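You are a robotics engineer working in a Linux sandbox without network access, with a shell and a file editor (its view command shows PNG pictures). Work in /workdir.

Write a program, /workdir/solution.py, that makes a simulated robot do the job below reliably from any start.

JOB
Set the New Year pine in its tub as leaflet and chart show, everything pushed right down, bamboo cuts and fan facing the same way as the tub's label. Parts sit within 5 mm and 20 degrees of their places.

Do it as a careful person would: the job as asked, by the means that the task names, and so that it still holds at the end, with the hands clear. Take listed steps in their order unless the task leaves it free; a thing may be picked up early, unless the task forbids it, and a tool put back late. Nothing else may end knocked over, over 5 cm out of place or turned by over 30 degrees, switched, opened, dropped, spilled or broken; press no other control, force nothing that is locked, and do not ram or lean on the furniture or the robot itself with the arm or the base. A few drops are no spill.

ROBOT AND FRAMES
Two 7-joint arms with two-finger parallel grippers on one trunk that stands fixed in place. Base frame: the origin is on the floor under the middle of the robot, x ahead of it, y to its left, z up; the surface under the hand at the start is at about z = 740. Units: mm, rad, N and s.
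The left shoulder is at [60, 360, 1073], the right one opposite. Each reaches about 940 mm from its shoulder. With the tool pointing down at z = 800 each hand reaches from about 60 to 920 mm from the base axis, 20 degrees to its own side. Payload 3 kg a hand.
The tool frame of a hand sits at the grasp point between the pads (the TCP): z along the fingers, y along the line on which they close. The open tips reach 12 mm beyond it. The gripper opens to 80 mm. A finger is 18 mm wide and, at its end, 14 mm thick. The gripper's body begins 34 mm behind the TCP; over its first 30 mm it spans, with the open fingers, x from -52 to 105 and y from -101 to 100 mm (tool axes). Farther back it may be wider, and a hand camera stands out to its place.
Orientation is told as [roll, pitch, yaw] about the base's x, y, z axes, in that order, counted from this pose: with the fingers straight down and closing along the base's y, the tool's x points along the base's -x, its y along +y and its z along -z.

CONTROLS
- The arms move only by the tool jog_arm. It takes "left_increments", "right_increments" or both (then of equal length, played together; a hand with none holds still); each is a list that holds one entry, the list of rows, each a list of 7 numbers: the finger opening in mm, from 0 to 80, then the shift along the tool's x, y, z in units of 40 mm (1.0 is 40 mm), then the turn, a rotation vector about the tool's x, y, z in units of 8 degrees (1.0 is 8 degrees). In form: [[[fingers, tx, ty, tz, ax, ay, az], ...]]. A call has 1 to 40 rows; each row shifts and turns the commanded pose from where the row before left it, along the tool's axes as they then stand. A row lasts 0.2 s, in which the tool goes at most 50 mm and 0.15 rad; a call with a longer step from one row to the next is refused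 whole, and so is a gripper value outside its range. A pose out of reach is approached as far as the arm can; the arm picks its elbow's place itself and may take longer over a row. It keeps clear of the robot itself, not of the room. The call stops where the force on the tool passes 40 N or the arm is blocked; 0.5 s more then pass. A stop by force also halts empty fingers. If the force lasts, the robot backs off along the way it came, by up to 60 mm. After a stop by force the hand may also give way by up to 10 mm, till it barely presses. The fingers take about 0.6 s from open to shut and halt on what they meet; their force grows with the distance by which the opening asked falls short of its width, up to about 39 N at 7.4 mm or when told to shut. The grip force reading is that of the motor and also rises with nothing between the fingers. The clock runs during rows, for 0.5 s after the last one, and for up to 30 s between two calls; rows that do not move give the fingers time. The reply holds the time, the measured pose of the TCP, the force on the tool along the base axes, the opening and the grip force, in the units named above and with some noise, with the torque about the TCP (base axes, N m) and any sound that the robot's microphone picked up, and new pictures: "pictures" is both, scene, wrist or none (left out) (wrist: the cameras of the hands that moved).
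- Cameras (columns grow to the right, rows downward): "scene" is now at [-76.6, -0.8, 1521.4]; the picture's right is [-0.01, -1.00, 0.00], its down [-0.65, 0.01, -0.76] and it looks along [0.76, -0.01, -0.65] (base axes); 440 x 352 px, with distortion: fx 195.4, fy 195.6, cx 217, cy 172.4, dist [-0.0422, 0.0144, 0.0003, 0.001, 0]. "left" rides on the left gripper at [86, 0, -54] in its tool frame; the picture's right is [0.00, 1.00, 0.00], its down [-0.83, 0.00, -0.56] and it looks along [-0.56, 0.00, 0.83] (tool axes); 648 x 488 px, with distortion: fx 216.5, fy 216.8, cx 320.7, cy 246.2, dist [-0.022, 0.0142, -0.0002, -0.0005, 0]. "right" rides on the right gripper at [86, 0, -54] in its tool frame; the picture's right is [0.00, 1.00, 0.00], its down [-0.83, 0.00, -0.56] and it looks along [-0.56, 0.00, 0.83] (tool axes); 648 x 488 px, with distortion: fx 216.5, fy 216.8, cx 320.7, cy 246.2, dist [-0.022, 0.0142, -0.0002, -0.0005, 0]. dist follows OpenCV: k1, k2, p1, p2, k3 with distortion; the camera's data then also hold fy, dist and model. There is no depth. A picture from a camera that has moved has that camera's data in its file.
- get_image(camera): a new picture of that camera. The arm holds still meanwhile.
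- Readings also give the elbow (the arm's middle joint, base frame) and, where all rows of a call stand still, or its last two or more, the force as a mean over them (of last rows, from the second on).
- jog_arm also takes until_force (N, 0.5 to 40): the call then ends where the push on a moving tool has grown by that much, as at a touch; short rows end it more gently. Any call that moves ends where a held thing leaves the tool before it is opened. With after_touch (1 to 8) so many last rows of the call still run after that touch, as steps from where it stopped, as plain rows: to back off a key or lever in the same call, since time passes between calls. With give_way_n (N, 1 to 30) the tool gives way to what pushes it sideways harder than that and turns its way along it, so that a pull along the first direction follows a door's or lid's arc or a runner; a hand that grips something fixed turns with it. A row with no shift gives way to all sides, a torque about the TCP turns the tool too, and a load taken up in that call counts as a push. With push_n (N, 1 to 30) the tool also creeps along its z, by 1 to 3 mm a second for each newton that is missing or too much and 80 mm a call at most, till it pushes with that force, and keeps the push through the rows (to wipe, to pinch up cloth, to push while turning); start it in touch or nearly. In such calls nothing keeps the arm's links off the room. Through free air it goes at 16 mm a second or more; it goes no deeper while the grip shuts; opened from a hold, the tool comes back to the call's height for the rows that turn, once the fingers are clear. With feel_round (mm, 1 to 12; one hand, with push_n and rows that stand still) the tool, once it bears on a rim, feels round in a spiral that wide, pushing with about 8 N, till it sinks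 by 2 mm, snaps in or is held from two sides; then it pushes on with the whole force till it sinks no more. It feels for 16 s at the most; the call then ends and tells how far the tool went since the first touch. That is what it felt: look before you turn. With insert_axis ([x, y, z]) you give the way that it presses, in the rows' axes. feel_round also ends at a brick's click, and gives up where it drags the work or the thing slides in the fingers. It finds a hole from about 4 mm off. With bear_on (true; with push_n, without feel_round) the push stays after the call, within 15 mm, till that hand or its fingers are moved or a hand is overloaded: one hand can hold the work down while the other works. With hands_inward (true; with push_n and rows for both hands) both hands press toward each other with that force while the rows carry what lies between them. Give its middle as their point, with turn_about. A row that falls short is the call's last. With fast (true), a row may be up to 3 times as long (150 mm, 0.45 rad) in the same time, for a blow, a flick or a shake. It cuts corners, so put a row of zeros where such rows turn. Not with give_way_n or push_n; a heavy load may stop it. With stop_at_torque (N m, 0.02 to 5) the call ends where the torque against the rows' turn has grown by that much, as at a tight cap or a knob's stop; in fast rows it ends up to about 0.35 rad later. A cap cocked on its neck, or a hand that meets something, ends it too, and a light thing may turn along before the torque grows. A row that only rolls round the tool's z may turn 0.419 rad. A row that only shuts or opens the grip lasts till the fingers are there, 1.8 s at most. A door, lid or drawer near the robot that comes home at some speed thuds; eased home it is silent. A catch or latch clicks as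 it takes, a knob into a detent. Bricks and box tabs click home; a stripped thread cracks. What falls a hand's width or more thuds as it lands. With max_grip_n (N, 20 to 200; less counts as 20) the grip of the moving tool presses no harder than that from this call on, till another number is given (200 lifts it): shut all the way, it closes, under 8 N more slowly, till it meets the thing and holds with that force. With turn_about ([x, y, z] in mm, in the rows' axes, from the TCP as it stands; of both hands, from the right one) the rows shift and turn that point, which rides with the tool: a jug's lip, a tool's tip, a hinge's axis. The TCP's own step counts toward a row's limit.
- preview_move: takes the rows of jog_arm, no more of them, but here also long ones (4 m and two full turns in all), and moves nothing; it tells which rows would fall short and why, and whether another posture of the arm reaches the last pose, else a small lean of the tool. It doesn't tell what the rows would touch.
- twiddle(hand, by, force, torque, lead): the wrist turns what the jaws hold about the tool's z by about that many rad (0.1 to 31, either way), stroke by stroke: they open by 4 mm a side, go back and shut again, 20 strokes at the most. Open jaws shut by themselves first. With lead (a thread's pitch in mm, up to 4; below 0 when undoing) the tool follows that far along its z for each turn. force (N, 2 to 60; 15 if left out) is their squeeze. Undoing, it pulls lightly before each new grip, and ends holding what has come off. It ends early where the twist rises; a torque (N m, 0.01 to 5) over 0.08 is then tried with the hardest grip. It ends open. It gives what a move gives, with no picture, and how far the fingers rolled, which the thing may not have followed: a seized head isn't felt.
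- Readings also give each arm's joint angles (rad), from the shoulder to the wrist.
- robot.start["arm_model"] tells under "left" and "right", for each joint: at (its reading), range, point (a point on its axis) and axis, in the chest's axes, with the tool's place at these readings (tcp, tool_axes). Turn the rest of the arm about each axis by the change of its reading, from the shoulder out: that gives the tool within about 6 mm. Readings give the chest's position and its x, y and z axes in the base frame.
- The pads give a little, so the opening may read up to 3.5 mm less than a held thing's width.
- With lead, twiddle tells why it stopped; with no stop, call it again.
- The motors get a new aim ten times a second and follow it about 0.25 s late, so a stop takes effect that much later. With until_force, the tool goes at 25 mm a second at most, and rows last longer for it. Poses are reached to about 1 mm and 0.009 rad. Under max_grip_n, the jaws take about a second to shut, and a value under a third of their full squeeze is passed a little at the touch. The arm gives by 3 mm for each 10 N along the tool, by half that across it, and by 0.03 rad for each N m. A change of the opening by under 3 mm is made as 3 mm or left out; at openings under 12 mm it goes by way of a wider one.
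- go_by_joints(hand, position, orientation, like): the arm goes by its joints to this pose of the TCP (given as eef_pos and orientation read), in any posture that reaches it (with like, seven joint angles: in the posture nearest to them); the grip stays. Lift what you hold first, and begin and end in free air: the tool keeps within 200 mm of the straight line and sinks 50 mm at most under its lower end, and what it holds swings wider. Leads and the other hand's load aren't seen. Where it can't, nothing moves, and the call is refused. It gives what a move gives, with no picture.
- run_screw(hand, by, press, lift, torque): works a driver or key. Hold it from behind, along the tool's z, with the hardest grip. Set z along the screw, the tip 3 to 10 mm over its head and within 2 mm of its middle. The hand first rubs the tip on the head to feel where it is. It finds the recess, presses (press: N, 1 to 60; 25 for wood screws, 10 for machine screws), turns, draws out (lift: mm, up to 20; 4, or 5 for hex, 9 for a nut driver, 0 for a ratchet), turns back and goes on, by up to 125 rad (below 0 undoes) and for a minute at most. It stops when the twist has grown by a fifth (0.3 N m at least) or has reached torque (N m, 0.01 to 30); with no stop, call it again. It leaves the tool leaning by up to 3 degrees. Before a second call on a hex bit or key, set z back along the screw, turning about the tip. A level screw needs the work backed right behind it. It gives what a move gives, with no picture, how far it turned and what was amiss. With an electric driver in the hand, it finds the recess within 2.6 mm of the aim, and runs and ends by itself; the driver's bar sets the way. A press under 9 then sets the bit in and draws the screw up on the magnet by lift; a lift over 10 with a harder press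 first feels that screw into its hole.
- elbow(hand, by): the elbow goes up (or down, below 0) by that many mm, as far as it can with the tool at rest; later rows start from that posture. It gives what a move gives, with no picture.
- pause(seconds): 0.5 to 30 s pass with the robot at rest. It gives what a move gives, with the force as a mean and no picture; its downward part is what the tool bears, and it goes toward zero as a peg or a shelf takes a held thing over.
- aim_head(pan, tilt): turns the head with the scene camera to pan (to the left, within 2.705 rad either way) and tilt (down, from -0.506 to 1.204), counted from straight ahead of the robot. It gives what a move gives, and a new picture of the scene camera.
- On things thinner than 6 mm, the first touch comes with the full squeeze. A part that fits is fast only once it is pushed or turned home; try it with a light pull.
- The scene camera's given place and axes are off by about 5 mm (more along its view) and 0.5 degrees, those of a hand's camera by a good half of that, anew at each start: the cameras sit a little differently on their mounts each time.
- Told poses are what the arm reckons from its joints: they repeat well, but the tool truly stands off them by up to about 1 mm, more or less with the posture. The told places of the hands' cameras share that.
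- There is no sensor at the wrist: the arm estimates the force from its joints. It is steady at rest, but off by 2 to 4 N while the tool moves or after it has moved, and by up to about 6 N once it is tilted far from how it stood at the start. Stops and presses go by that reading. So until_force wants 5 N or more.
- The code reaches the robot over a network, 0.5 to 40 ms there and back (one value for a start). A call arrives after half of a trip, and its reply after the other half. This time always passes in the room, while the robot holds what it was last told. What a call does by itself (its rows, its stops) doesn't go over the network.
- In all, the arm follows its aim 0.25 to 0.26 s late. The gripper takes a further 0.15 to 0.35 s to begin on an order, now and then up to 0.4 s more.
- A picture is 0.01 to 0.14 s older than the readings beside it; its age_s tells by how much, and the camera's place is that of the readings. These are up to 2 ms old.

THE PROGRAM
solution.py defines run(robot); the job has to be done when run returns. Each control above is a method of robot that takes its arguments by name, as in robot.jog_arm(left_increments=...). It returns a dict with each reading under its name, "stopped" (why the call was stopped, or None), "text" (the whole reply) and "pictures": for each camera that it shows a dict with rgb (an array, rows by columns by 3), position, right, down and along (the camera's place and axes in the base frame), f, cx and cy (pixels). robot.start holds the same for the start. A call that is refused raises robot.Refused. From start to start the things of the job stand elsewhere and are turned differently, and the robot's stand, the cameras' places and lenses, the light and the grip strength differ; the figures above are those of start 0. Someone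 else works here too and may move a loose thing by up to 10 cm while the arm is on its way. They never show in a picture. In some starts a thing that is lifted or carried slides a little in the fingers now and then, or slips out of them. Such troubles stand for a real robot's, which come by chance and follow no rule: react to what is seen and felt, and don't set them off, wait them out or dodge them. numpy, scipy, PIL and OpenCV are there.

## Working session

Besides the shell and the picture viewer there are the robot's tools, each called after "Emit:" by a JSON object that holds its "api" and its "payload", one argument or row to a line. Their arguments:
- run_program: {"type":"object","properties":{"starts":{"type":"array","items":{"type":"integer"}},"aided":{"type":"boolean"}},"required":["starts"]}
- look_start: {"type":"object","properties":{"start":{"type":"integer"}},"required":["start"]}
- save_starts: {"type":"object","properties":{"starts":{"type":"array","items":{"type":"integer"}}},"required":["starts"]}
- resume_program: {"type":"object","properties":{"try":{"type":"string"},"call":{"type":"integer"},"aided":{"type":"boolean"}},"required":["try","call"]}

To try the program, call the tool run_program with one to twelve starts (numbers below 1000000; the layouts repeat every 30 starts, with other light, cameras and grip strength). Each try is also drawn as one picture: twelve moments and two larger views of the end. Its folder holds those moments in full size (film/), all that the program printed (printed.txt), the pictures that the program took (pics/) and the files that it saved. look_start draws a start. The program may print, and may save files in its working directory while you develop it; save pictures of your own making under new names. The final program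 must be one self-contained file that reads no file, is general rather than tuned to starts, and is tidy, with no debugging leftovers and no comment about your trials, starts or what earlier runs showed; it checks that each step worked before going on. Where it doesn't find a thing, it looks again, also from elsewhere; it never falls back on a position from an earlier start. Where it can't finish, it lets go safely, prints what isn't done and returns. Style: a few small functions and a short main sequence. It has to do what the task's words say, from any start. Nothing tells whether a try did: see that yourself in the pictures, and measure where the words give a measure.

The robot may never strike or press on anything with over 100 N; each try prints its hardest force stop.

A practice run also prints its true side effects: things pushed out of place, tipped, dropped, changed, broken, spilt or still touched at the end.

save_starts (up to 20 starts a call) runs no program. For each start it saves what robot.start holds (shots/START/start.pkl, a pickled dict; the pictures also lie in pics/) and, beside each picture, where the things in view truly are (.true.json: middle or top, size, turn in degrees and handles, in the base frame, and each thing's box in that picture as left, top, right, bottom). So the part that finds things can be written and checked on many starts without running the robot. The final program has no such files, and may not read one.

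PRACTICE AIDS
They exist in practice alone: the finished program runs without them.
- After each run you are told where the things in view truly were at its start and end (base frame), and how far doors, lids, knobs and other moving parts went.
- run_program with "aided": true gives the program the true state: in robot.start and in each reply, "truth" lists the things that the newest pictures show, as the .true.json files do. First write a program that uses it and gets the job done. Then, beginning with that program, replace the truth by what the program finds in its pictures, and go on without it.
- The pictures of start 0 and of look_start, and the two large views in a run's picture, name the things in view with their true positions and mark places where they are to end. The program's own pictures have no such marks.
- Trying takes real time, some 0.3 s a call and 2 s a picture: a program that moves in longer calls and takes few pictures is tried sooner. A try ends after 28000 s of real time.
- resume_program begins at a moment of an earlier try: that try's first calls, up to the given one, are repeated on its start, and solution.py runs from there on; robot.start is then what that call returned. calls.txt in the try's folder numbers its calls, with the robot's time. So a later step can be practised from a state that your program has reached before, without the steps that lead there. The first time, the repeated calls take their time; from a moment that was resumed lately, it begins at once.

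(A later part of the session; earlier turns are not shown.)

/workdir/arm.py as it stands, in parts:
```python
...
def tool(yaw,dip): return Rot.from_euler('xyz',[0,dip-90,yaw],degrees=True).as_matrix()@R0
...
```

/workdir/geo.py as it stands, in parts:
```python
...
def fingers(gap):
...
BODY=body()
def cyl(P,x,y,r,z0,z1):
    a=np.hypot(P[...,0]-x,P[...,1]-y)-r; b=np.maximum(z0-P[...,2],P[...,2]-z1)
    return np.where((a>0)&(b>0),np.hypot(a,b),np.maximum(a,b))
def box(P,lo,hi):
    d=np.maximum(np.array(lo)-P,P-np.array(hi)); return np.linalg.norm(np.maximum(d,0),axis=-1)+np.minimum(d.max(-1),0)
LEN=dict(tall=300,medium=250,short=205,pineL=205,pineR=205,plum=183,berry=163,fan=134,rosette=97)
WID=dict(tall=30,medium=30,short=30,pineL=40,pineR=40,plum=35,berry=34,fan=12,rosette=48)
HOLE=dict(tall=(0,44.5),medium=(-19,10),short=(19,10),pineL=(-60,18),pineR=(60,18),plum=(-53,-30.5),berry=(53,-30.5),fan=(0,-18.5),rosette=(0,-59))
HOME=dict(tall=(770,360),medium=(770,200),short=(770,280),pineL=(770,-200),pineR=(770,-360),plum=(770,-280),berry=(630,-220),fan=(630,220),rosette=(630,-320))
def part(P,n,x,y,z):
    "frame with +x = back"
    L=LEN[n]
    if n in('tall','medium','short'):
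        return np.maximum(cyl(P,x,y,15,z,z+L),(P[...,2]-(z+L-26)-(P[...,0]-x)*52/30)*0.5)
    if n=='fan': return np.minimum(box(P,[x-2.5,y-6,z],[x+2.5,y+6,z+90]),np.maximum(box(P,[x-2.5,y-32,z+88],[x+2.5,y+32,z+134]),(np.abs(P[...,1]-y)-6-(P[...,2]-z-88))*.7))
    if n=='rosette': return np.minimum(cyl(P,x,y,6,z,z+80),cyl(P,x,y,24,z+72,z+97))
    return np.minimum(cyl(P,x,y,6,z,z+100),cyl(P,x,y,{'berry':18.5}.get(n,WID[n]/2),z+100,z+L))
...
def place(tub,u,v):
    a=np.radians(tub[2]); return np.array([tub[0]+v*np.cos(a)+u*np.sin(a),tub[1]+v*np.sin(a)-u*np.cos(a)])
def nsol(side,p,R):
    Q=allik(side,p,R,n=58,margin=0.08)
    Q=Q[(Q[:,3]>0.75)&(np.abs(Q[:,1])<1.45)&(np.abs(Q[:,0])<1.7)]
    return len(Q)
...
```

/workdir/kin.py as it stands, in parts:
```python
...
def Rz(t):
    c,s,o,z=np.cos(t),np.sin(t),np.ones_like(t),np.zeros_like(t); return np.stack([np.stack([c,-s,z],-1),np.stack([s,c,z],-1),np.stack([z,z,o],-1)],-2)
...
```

View /workdir/runs/008_start12/film.png

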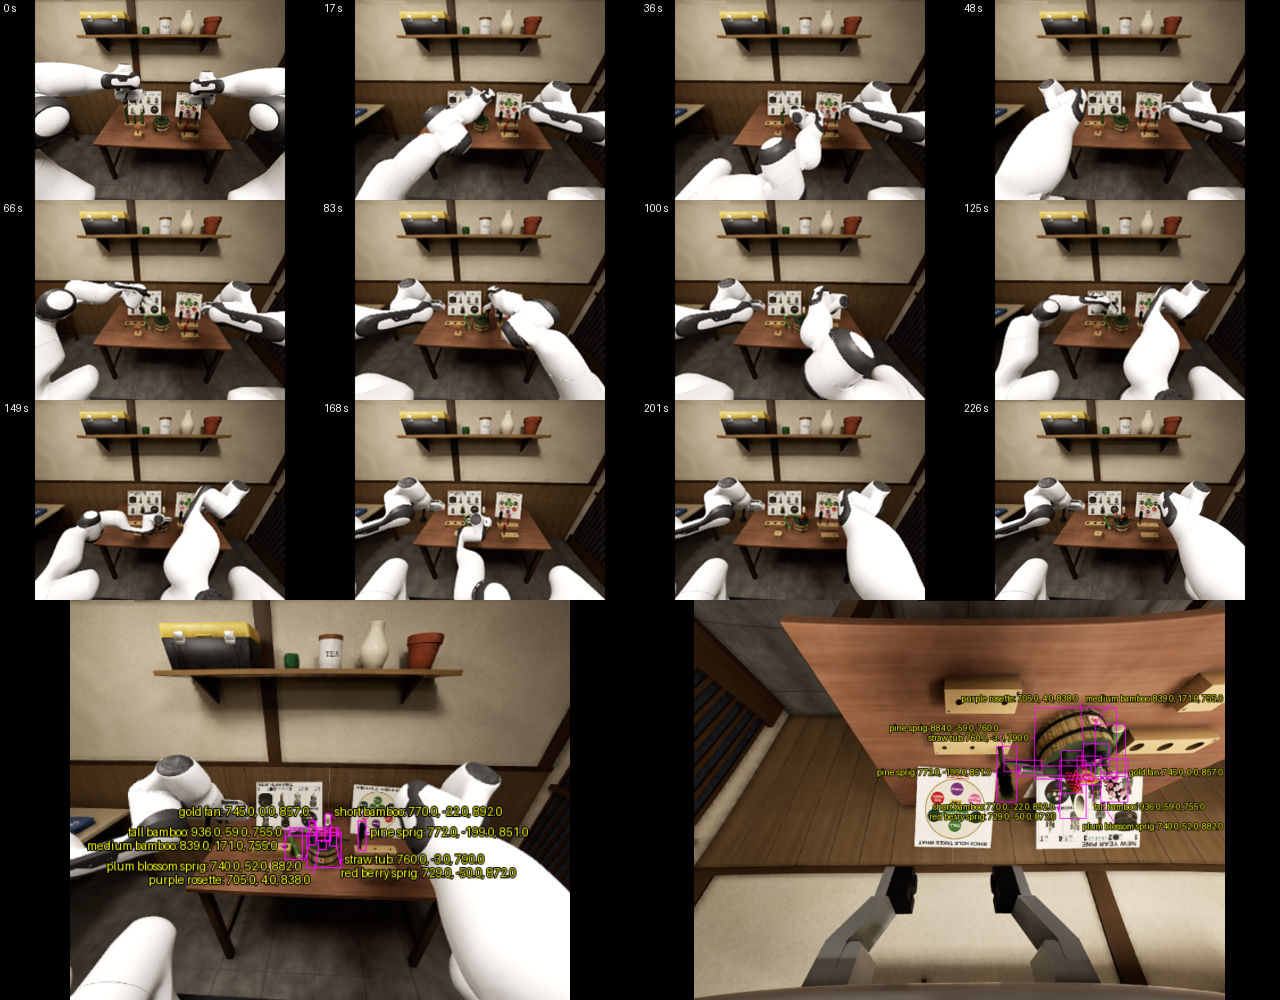

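```bash
cd /workdir; grep -A9 "===== pine2" runs/008_start12/printed.txt | cut -c1-420 ; grep -v "^   !!" runs/008_start12/printed.txt | sed 's/ e \[.* q / q /; s/\[ */[/g; s/  */ /g' | grep -E "^(park|pre |at |hover|==)" | cut -c1-90 | head -32; grep -E "TRUE down|DEPTH|END" runs/008_start12/printed.txt | tail -12 | cut -c1-110
```

```text
===== pine2
pre r 93.0 [ 700.1 -210.   924.7] e [-1.   0.7 -1.3] r [-0.   0.1 -0.1] F [ 1.2  3.  -3.1] g 64.3 0.0 q [-1.6 -1.3  1.8  2.1  2.7  0.6 -1.5] 
at r 94.9 [ 713.1 -207.8  919.8] e [-56.9  -9.3   8.8] r [-0.9  4.9 -0.8] F [-4.6  0.4 -3.4] g 64.3 0.0 q [-1.6 -1.2  1.9  2.   2.5  0.6 -1.4] stopped in row 4 (right hand): the force on the tool passed its limit at 57 N (the readings are from after the stop); the commanded pose is now the measured one
   !! ["right joints allow a turn about the tool's z of: [4.363, -2.618]", 'stops so far: 1, the hardest at 57 N', 'stopped in row 4 (right hand): the force on the tool passed its limit at 57 N (the readings are from after the stop); the commanded pose is now the measured one']
grip r 0.0 16.1 [-4.3  1.2 -1. ] 
out r 97.7 [ 715.3 -205.4  924.6] e [-54.7  -6.9 -31.4] r [-0.2  4.7 -0.9] F [-6.3  1.1 -1.2] g 0.0 0.0 q [-1.6 -1.2  1.8  2.   2.5  0.6 -1.4] stopped in row 3 (right hand): the force on the tool passed its limit at 53 N (the readings are from after the stop); the commanded pose is now the measured one
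   !! ["right joints allow a turn about the tool's z of: [4.363, -2.618]", 'stops so far: 2, the hardest at 57 N', 'stopped in row 3 (right hand): the force on the tool passed its limit at 53 N (the readings are from after the stop); the commanded pose is now the measured one']
up r 100.0 [ 687.7 -198.2 1128.1] e [-2.3  0.3  0.1] r [-0.1 -0.7  0.2] F [ 0.4  0.6 -2.5] g 0.0 0.0 q [-1.4 -1.   1.5  2.1  2.1  0.5 -1.2] 
meet r 103.0 [ 496.6   -3.6 1076.3] e [-3.4 -0.6 -3.7] r [ 0.1 -0.9  0.4] F [-1.1  0.3 -1.3] g 0.0 0.0 q [-1.1 -0.6  1.4  2.3  1.8  1.5 -2.1] 
   !! ["right joints allow a turn about the tool's z of: [4.189, -1.571]", 'stops so far: 2, the hardest at 57 N']
===== tall
pre l 6.1 [702.1 384.2 992.6] q [1.9 -0.7 -1.9 2.3 0.4 -0.3 -1.1] 
at l 7.5 [768.5 360.5 977.5] q [2.2 -0.7 -2.1 2.1 0.4 -0.3 -1.1] 
hover l 16.9 [802.3 -6.7 1078.1] q [1.2 0.9 -0.9 1.4 1.5 0.3 -0.9] 
park l 24.4 [479.4 329.9 1148.3] q [2.4 0.9 -2.4 2.6 0.9 0.9 -0.5] 
===== short
pre l 27.6 [695.3 283. 901.7] q [1.5 1.3 -1.3 2.2 2.7 0.6 -1.5] 
at l 28.9 [764.6 279.4 887.1] q [1.3 1.4 -1.2 1.9 2.6 0.6 -1.4] 
hover l 37.3 [763.1 -23. 987.5] q [1.4 1.2 -1.1 1.5 1.7 0.2 -0.6] 
park l 48.1 [482. 331.9 1147.1] q [2.3 1. -2.4 2.6 0.9 0.9 -0.6] 
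===== medium
pre l 51.0 [722.9 256.3 952. ] q [2.5 -0.5 -2.3 2. 1.4 0.3 -2.2] 
at l 53.1 [767.3 203.9 937.2] q [2.6 -0.8 -2.2 1.8 1.3 0.2 -2.1] 
hover l 60.5 [769.1 17.8 1037.1] q [2.8 -0.8 -2.2 1.7 0.6 0.1 -1.3] 
park l 68.8 [480.6 330.2 1149.8] q [0.2 -0.7 -0.1 2.7 -0.2 0.6 0.2] 
===== pine
pre r 71.6 [702.7 -374.7 942.6] q [0.9 0.5 -0.9 2.1 2.1 0.5 -2. ] 
at r 72.9 [770. -356.9 927.9] q [0.8 0.7 -0.8 1.9 2. 0.5 -1.8] 
hover r 81.8 [770.7 -65. 1028.8] q [1.1 0.7 -0.9 1.7 1.6 0.7 -1.6] 
park r 88.7 [479.7 -329.1 1149.2] q [0.3 -0.7 -0.2 2.7 -0.3 0.6 0.3] 
===== pine2
pre r 93.0 [700.1 -210. 924.7] q [-1.6 -1.3 1.8 2.1 2.7 0.6 -1.5] 
at r 94.9 [713.1 -207.8 919.8] q [-1.6 -1.2 1.9 2. 2.5 0.6 -1.4] stopped in row 4 (right h
hover l 121.1 [783.7 54.5 1041.7] q [2.7 -0.9 -2.1 1.6 0.1 0.5 -1.1] 
park l 132.4 [480.1 330. 1151.9] q [0.3 -0.7 -0.2 2.7 -0.3 0.7 0.3] 
===== fan
pre l 136.7 [553.5 220.2 838.4] q [1.9 -1.3 -1.9 2.6 -2.7 1.2 1.7] 
at l 138.7 [623.7 220. 822.3] q [2. -1.4 -1.9 2.4 -2.7 1.1 1.7] 
hover l 146.7 [734.7 -1.4 922.7] q [2.7 -1.4 -1.8 1.8 -2.4 1.1 1.5] 
park l 156.3 [480. 330. 1152.4] q [1.5 -1.5 -0.9 2.6 -1.4 1.5 1. ] 
===== rosette
pre r 158.6 [559.7 -334.1 851.3] q [-1.5 -1.2 1.8 2.6 2.5 0.9 -1.6] 
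  TRUE down fan off [ 0.3  0.1 -0.2] yaw -96.0 tilt 3 foot 808.0
  DEPTH fan 31.8
  END fan [(array([ 3.4,  1.1, 17. ]), 1.0, 0, [790.0, 924.0])] ([760.0, -3.0, 790.0], -96.0, 0, [740.0, 840.0
  TRUE down rosette off [ 2.9  0.2 -0.6] yaw -107.0 tilt 3 foot 790.0
  DEPTH rosette 47.9
  END rosette [(array([ 3.7,  0.8, -2. ]), -12.0, 0, [790.0, 887.0])] ([760.0, -3.0, 790.0], -96.0, 0, [740.0,
  TRUE down berry off [ 6.3  1.4 -0.7] yaw -100.0 tilt 2 foot 789.0
  DEPTH berry 48.8
  END berry [(array([ 4.9,  2.5, 32. ]), -4.0, 3, [789.0, 954.0])] ([760.0, -3.0, 790.0], -96.0, 0, [740.0, 84
  TRUE down plum off [1.3 0.2 0.9] yaw -101.0 tilt 1 foot 790.0
  DEPTH plum 50.4
  END plum [(array([ 4.8, -0.9, 42. ]), -6.0, 2, [790.0, 973.0])] ([760.0, -3.0, 790.0], -96.0, 0, [740.0, 840
```

```bash
cd /workdir
cat > t4.py <<'E'
from geo import *
import geo,sys
HOLE.update(tall=(0,46),medium=(-19,12),short=(19,12),pineL=(-60,20),pineR=(60,20),plum=(-52,-28),berry=(52,-28),fan=(0,-16),rosette=(0,-56))
HOME.update(pineR=(770,-200),pineL=(770,-360))
UP=np.array([0,0,1.])
def fwd(y): return np.array([np.cos(np.radians(y)),np.sin(np.radians(y)),0])
BLOCKS=[([748,165,740],[792,395,782]),([600,195,740],[660,245,782]),([748,-385,740],[792,-175,782]),([605,-350,740],[655,-190,782]),([517,-620,700],[1250,620,740])]
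def world(P,tub,athome,placed):
    a=np.radians(tub[2]); Q=(P-[tub[0],tub[1],0])@Rz(np.array(a))
    D={'tub':cyl(Q,0,0,88,740,840).min()}
    for n,hn in placed.items(): D[n+'*']=part(Q,n,HOLE[hn][1],-HOLE[hn][0],790).min()
    for n in athome: D[n]=part(P,n,*HOME[n],748).min()
    D['block']=min(box(P,*b).min() for b in BLOCKS)
    return D
def sweep(way,gap,held,tub,athome,placed):
    worst=(99,''); H=np.vstack([fingers(gap)[::2],BODY])
    for k,((p0,R0_),(p1,R1)) in enumerate(zip(way,way[1:])):
        rv=Rot.from_matrix(R0_.T@R1).as_rotvec(); n=int(max(np.linalg.norm(p1-p0)/12,np.linalg.norm(rv)/.08,1))
        for t in np.linspace(0,1,n+1):
            R=R0_@Rot.from_rotvec(rv*t).as_matrix(); p=p0+(p1-p0)*t
            P=(H if held is None else np.vstack([H,held]))@R.T+p
            D=world(P,tub,athome,placed); m=min(D,key=D.get)
            if D[m]<worst[0]: worst=(round(D[m],1),m,k,round(t,1))
    return worst
def heldpts(n,h,back,dip):
    t=np.linspace(0,6.28,10); P=[]
    for z in np.linspace(0,LEN[n],14):
        r=15 if WID[n]==30 else 6 if z<95 and not(n=='rosette' and z>70) else 3 if n=='fan' else WID[n]/2
        P+=list(np.c_[back+r*np.cos(t),r*np.sin(t),0*t+z-LEN[n]+h])
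    return np.array(P)@tool(0,dip)
# name side h dip back pickyaw placeyaw hole
STEPS=[('tall','left',50,55,3,-15,-15,'tall'),('short','left',54,45,4,-8,-8,'short'),('medium','left',48,50,3,-30,-30,'medium'),
('pineR','right',22,50,3,15,58,'pineR'),('pineL','right',22,50,3,10,20,'rosette'),('pineL','left',22,50,3,-20,-65,'pineL'),
('fan','left',60,45,6,0,0,'fan'),('rosette','right',10,50,2,10,8,'rosette'),('berry','right',22,50,2,10,20,'berry'),('plum','right',22,50,2,0,5,'plum')]
TUBS=[(x,y,a) for x in (692,773) for y in (-52,42) for a in (-35,0,35)]
if __name__=='__main__':
  athome=list(HOME); placed={}
  for n,side,h,dip,back,y0,y1,hn in STEPS:
    sg=1 if side=='left' else -1
    staged=n in placed
    if staged: del placed[n]
    else: athome.remove(n)
    res={}
    for tub in TUBS:
        park=(np.array([480,330*sg,1150.]),tool(0,60))
        ya=y0+(tub[2] if staged else 0)
        foot=np.array([*place(tub,*HOLE['rosette']),790]) if staged else np.array([*HOME[n],748.])
        R=tool(ya,dip); G=foot+(LEN[n]-h)*UP-back*fwd(ya); look=G-45*fwd(ya)+45*UP
        r={'pick':sweep([park,(np.r_[look[:2]-40*fwd(ya)[:2],max(look[2]+40,1060)],R),(look,R),(G,R)],WID[n]+24,None,tub,athome,placed)}
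        r['self']=(round(part(np.vstack([BODY@R.T+G-foot]),n,0,0,0).min(),1),)
        hp=heldpts(n,h,back,dip); up=(LEN[n]-h)*UP
        top=G+((895 if side=='left' else 930)-foot[2])*UP
        yb=y1+tub[2]; R2=tool(yb,dip); T=np.array([*place(tub,*HOLE[hn]),840])+up-back*fwd(yb)
        insp=(np.array([540,90*sg,890])+up,tool(-10*sg,dip))
        r['lift']=sweep([(G,R),(top,R)],WID[n],None,tub,athome,placed)
        r['carry']=sweep([(top,R),(top-75*fwd(0)+0*UP,R),insp,(T-70*fwd(yb)+40*UP,R2),(T+25*UP,R2)],WID[n],hp,tub,athome,placed)
        r['down']=sweep([(T+25*UP,R2),(T-50*UP,R2)],WID[n],None,tub,athome,placed)
        off=T-50*UP-60*R2[:,2]
        r['off']=sweep([(T-50*UP,R2),(off,R2),(np.r_[off[:2]-70*fwd(yb)[:2],max(off[2]+30,1060)],R2),park],WID[n]+16,None,tub,athome,placed)
        r['ik']=(min(nsol(side,p,R2) for p in (T+25*UP,T-50*UP,T-70*fwd(yb)+40*UP)),)
        r['ikpick']=(min(nsol(side,p,R) for p in (G,top)),)
        for k,v in r.items():
            if k not in res or v[0]<res[k][0][0]: res[k]=(v,tub)
    print(n,side,'|',' | '.join(f'{k} {" ".join(map(str,v[0]))}'+(f' {v[1]}' if v[0][0]<4 else '') for k,v in res.items()))
    placed[n]=hn
E
time python3 t4.py
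```

```text
tall left | pick 68.7 medium 2 1.0 | self 9.9 | lift 68.7 medium 0 0.0 | carry 10.4 fan 1 0.5 | down 72.7 medium 0 1.0 | off 72.7 medium 0 0.0 | ik 7 | ikpick 14
short left | pick 12.2 medium 2 1.0 | self 14.9 | lift 12.2 medium 0 0.1 | carry 5.2 tall* 3 1.0 | down 5.2 tall* 0 0.0 | off 5.2 tall* 0 0.0 | ik 6 | ikpick 26
medium left | pick 38.5 tall* 2 1.0 | self 8.6 | lift 38.5 tall* 0 0.7 | carry 9.0 tall* 3 1.0 | down 15.9 tall* 0 0.0 | off 17.8 tall* 0 0.0 | ik 11 | ikpick 17
pineR right | pick 0.3 berry 2 1.0 (692, -52, -35) | self 6.3 | lift 0.3 berry 0 0.0 (692, -52, -35) | carry 6.8 short* 3 1.0 | down 5.3 short* 0 1.0 | off 8.6 short* 0 0.0 | ik 0 (773, 42, 35) | ikpick 15
pineL right | pick 15.4 plum 2 1.0 | self 6.3 | lift 27.3 plum 0 0.0 | carry -2.5 berry 1 0.5 (692, -52, -35) | down 45.3 pineR* 0 1.0 | off 45.3 pineR* 0 0.0 | ik 13 | ikpick 17
pineL left | pick 30.8 medium* 2 1.0 | self 6.3 | lift 31.3 medium* 0 0.0 | carry 6.9 medium* 3 1.0 | down 13.2 medium* 0 1.0 | off 13.2 medium* 0 0.0 | ik 0 (773, -52, -35) | ikpick 13
fan left | pick 25.2 block 2 1.0 | self 4.1 | lift 25.2 block 0 0.0 | carry 4.2 medium* 3 1.0 | down 4.2 medium* 0 1.0 | off 4.2 medium* 0 0.0 | ik 8 | ikpick 25
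rosette right | pick 9.8 berry 2 1.0 | self 12.2 | lift 9.8 berry 0 0.0 | carry 20.8 fan* 3 1.0 | down 21.2 berry 0 1.0 | off 0.9 berry 0 1.0 (773, -52, 35) | ik 10 | ikpick 27
berry right | pick 51.8 rosette* 2 1.0 | self 6.7 | lift 51.8 rosette* 0 0.0 | carry 12.1 pineR* 3 1.0 | down 5.0 fan* 0 1.0 | off 7.2 fan* 0 0.0 | ik 15 | ikpick 26
plum right | pick 45.4 pineR* 2 1.0 | self 7.5 | lift 45.4 pineR* 0 0.0 | carry 1.8 rosette* 2 0.8 (692, 42, -35) | down 16.1 berry* 0 1.0 | off 16.1 berry* 0 0.0 | ik 0 (773, 42, -35) | ikpick 16
real	0m31.401s
user	0m31.241s
sys	0m0.090s
```

```bash
cd /workdir; ls -la; cat arm.py; cat aided.py
```

```text
total 6556
drwxr-xr-x  6 agent agent    4096 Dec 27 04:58 .
drwxr-xr-x 22 root  root     4096 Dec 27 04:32 ..
-rw-r--r--  1 agent agent    3305 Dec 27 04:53 aided.py
-rw-r--r--  1 agent agent    2514 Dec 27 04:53 arm.py
-rw-r--r--  1 agent agent    2290 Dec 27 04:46 base.py
-rw-r--r--  1 agent agent    1459 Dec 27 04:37 camlib.py
-rw-r--r--  1 agent agent    3714 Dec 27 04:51 geo.py
-rw-r--r--  1 agent agent    3630 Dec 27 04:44 kin.py
drwxr-xr-x  2 agent agent    4096 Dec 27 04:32 pics
drwxr-xr-x  8 agent agent    4096 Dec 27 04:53 runs
drwxr-xr-x 22 agent agent    4096 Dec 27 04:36 shots
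-rw-r--r--  1 agent agent     612 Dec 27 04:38 show.py
-rw-r--r--  1 agent agent    5819 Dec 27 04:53 solution.py
drwxr-xr-x  3 agent agent    4096 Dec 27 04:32 start0
-rw-r--r--  1 agent agent     537 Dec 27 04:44 t1.py
-rw-r--r--  1 agent agent     656 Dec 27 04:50 t2.py
-rw-r--r--  1 agent agent     988 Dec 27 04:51 t3.py
-rw-r--r--  1 agent agent    4093 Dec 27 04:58 t4.py
-rw-r--r--  1 agent agent     550 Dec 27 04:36 tab.py
-rw-r--r--  1 agent agent 3577681 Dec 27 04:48 v.png
-rw-r--r--  1 agent agent 1435789 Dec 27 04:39 v2.png
-rw-r--r--  1 agent agent 1609138 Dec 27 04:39 v3.png
import numpy as np, cv2, pickle
from scipy.spatial.transform import Rotation as Rot
R0=np.diag([-1.,1,-1]); UP=np.array([0,0,1.])
def tool(yaw,dip): return Rot.from_euler('xyz',[0,dip-90,yaw],degrees=True).as_matrix()@R0
def fwd(yaw): return np.array([np.cos(np.radians(yaw)),np.sin(np.radians(yaw)),0])
class Arm:
    def __init__(s,robot,side):
        s.robot=robot; s.side=side; s.gap=80.; s.read(robot.start); s.cp,s.cR=s.p,s.R
    def read(s,r):
        s.r=r; s.p=np.array(r[s.side+'_eef_pos'],float)
        s.R=Rot.from_euler('xyz',r[s.side+'_orientation']).as_matrix()@R0
        s.f=np.array(r[s.side+'_wrist_force']); s.q=np.array(r[s.side+'_joint angles'])
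        return r
    def rows(s,way,step=40,turn=0.13):
        p,R=s.cp,s.cR; out=[]
        for (p1,R1) in way:
            p1=np.array(p1,float); R1=R if R1 is None else R1
            rv=Rot.from_matrix(R.T@R1).as_rotvec()
            n=int(max(1,np.ceil(np.linalg.norm(p1-p)/step),np.ceil(np.linalg.norm(rv)/turn)))
            for i in range(n):
                Ri=R@Rot.from_rotvec(rv*i/n).as_matrix()
                out.append([s.gap,*(Ri.T@(p1-p)/n/40),*(np.degrees(rv)/n/8)])
            p,R=p1,R1
        s.cp,s.cR=p,R
        return [[float(x) for x in r] for r in out]
    def go(s,*way,step=40,tag='',**kw):
        rows=s.rows(way,step)
        for i in range(0,len(rows),40):
            r=s.read(s.robot.jog_arm(**{s.side+'_increments':[rows[i:i+40]]},**kw))
            if r['stopped']: break
        e=s.p-s.cp; rv=np.degrees(Rot.from_matrix(s.R@s.cR.T).as_rotvec())
        print(tag,s.side[0],r['clock'],s.p,'e',e.round(1),'r',rv.round(1),'F',s.f,'g',r[s.side+'_finger_gap'],r[s.side+'_grasp_force'],'q',s.q.round(1),r['stopped'] or '')
        if r['stopped'] or np.linalg.norm(e)>4: print('   !!',[l for l in r['text'].split('\n') if not l.startswith(('left_','right_','chest','head','clock','truth'))][:3])
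        if r['stopped'] or np.linalg.norm(e)>4: s.cp,s.cR=s.p,s.R
        return r
    def grip(s,gap,**kw):
        s.gap=gap
        r=s.read(s.robot.jog_arm(**{s.side+'_increments':[[[gap,0,0,0,0,0,0]]]},**kw))
        print('grip',s.side[0],r[s.side+'_finger_gap'],r[s.side+'_grasp_force'],s.f,r['stopped'] or '')
        return r
def truth(r,name):
    return [(t['centre'],t['yaw'],t['tilt'],t['foot_top_z']) for t in r.get('truth',[]) if name in t['name']]
def hole(tub,u,v):
    (x,y,_),yaw=tub[0],np.radians(tub[1])
    return np.array([x+u*np.cos(yaw)-v*np.sin(yaw),y+u*np.sin(yaw)+v*np.cos(yaw),840])
# name side home hole len width h dip back pickyaw placeyaw
P=[('tall','left',(770,360),(0,44.5),300,30,70,35,2,-20,-20),
('short','left',(770,280),(19,10),205,30,65,30,4,-3,-3),
('medium','left',(770,200),(-19,10),250,30,60,32,3,-50,-50),
('pine','right',(771.5,-357),(60,18),205,40,25,40,2,15,55),
('pine2','right',(773,-198),(-60,18),205,40,42,28,3,10,-65),
('fan','left',(629,220),(0,-18.5),134,12,60,38,5,0,0),
('rosette','right',(630,-320),(0,-59),97,48,10,45,0,10,0),
('berry','right',(630,-220),(53,-30.5),163,34,22,45,0,10,20),
('plum','right',(770,-280),(-53,-30.5),183,35,22,45,0,10,5)]
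def run(robot):
    A={s:Arm(robot,s) for s in ('left','right')}
    park={'left':([480,330,1150],tool(0,60)),'right':([480,-330,1150],tool(0,60))}
    for s in A: A[s].go((A[s].p+[0,0,40],None),park[s])
    tub=truth(robot.start,'tub')[0]
    for name,side,home,uv,L,W,h,dip,back,y0,y1 in P:
        print('=====',name); a=A[side]; nm=name.strip('2')
        def log(r,tag):
            for t in truth(r,nm):
                c=a.p+back*fwd(yaw)+(h-L/2)*UP
                if np.linalg.norm(c-t[0])<60: print('  TRUE',tag,name,'off',(t[0]-c).round(1),'yaw',t[1],'tilt',t[2],'foot',t[3][0])
        yaw=y0; R=tool(y0,dip); g=np.array([*home,748+L-h])-back*fwd(y0); a.gap=min(80,W+24)
        pre=g-70*fwd(y0)+15*UP
        a.go(([*pre[:2],max(pre[2]+60,1040)],R),(pre,R),tag='pre')
        a.go((g,R),step=20,tag='at')
        a.grip(0,pictures='wrist')
        a.go((g+45*UP,R),step=15,tag='out')
        foot=895 if side=='left' else 965
        top=g+(foot-748)*UP
        r=a.go((top,R),(top-80*fwd(0),R),tag='up',pictures='wrist'); log(r,'up')
        if name=='pine2':
            m=np.array([500,0,1080.]); b=A['left']
            a.go((m+[50,-150,40],tool(45,dip)),(m-back*fwd(90),tool(90,dip)),tag='meet')
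            h2,dip2=12,40; m2=m+(h-h2)*UP; b.gap=64
            b.go((m2+[0,150,60],tool(-90,dip2)),(m2+[0,60,20],tool(-90,dip2)),tag='meet',pictures='both')
            b.go((m2,None),step=15,tag='take'); b.grip(0); a.grip(60)
            a.go((m-80*fwd(90),None),park['right'],tag='away')
            a,side,h,dip,back,yaw=b,'left',h2,dip2,0,-90
            r=robot.get_image(camera='left'); log(r,'taken'); foot=895
            a.go(([520,150,foot+L-h],tool(-60,dip)))
        tub=(truth(r,'tub') or [tub])[0]
        yaw=tub[1]+90+y1; R=tool(yaw,dip); t=hole(tub,*uv)+(L-h)*UP-back*fwd(yaw)
        pre=t-90*fwd(yaw)
        r=a.go((pre+(foot-840)*UP,R),(pre+20*UP,R),tag='prehover',pictures='wrist'); log(r,'pre')
        t2=(truth(r,'tub') or [tub])[0]
        if t2[:2]!=tub[:2]:
            print('TUB MOVED',tub,t2); tub=t2
            yaw=tub[1]+90+y1; R=tool(yaw,dip); t=hole(tub,*uv)+(L-h)*UP-back*fwd(yaw); pre=t-90*fwd(yaw)
        r=a.go((pre+20*UP,R),(t+15*UP,R),(t+8*UP,R),step=25,tag='hover',pictures='wrist'); log(r,'hover')
        r=a.go((t-75*UP,R),step=5,until_force=8,tag='down',pictures='wrist'); log(r,'down'); print('  DEPTH',name,round(t[2]-a.p[2],1))
        a.grip(W+7)
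        r=a.go((a.p-50*fwd(yaw)+8*UP,R),(a.p-90*fwd(yaw)+60*UP,R),step=20,tag='off',pictures='wrist')
        print('  END',name,[(np.round(np.array(x[0])-hole(tub,*uv),1),x[1]-tub[1],x[2],x[3]) for x in truth(r,nm)],tub,truth(r,'tub'))
        a.go(([*a.p[:2],1150],R),park[side],tag='park')
```

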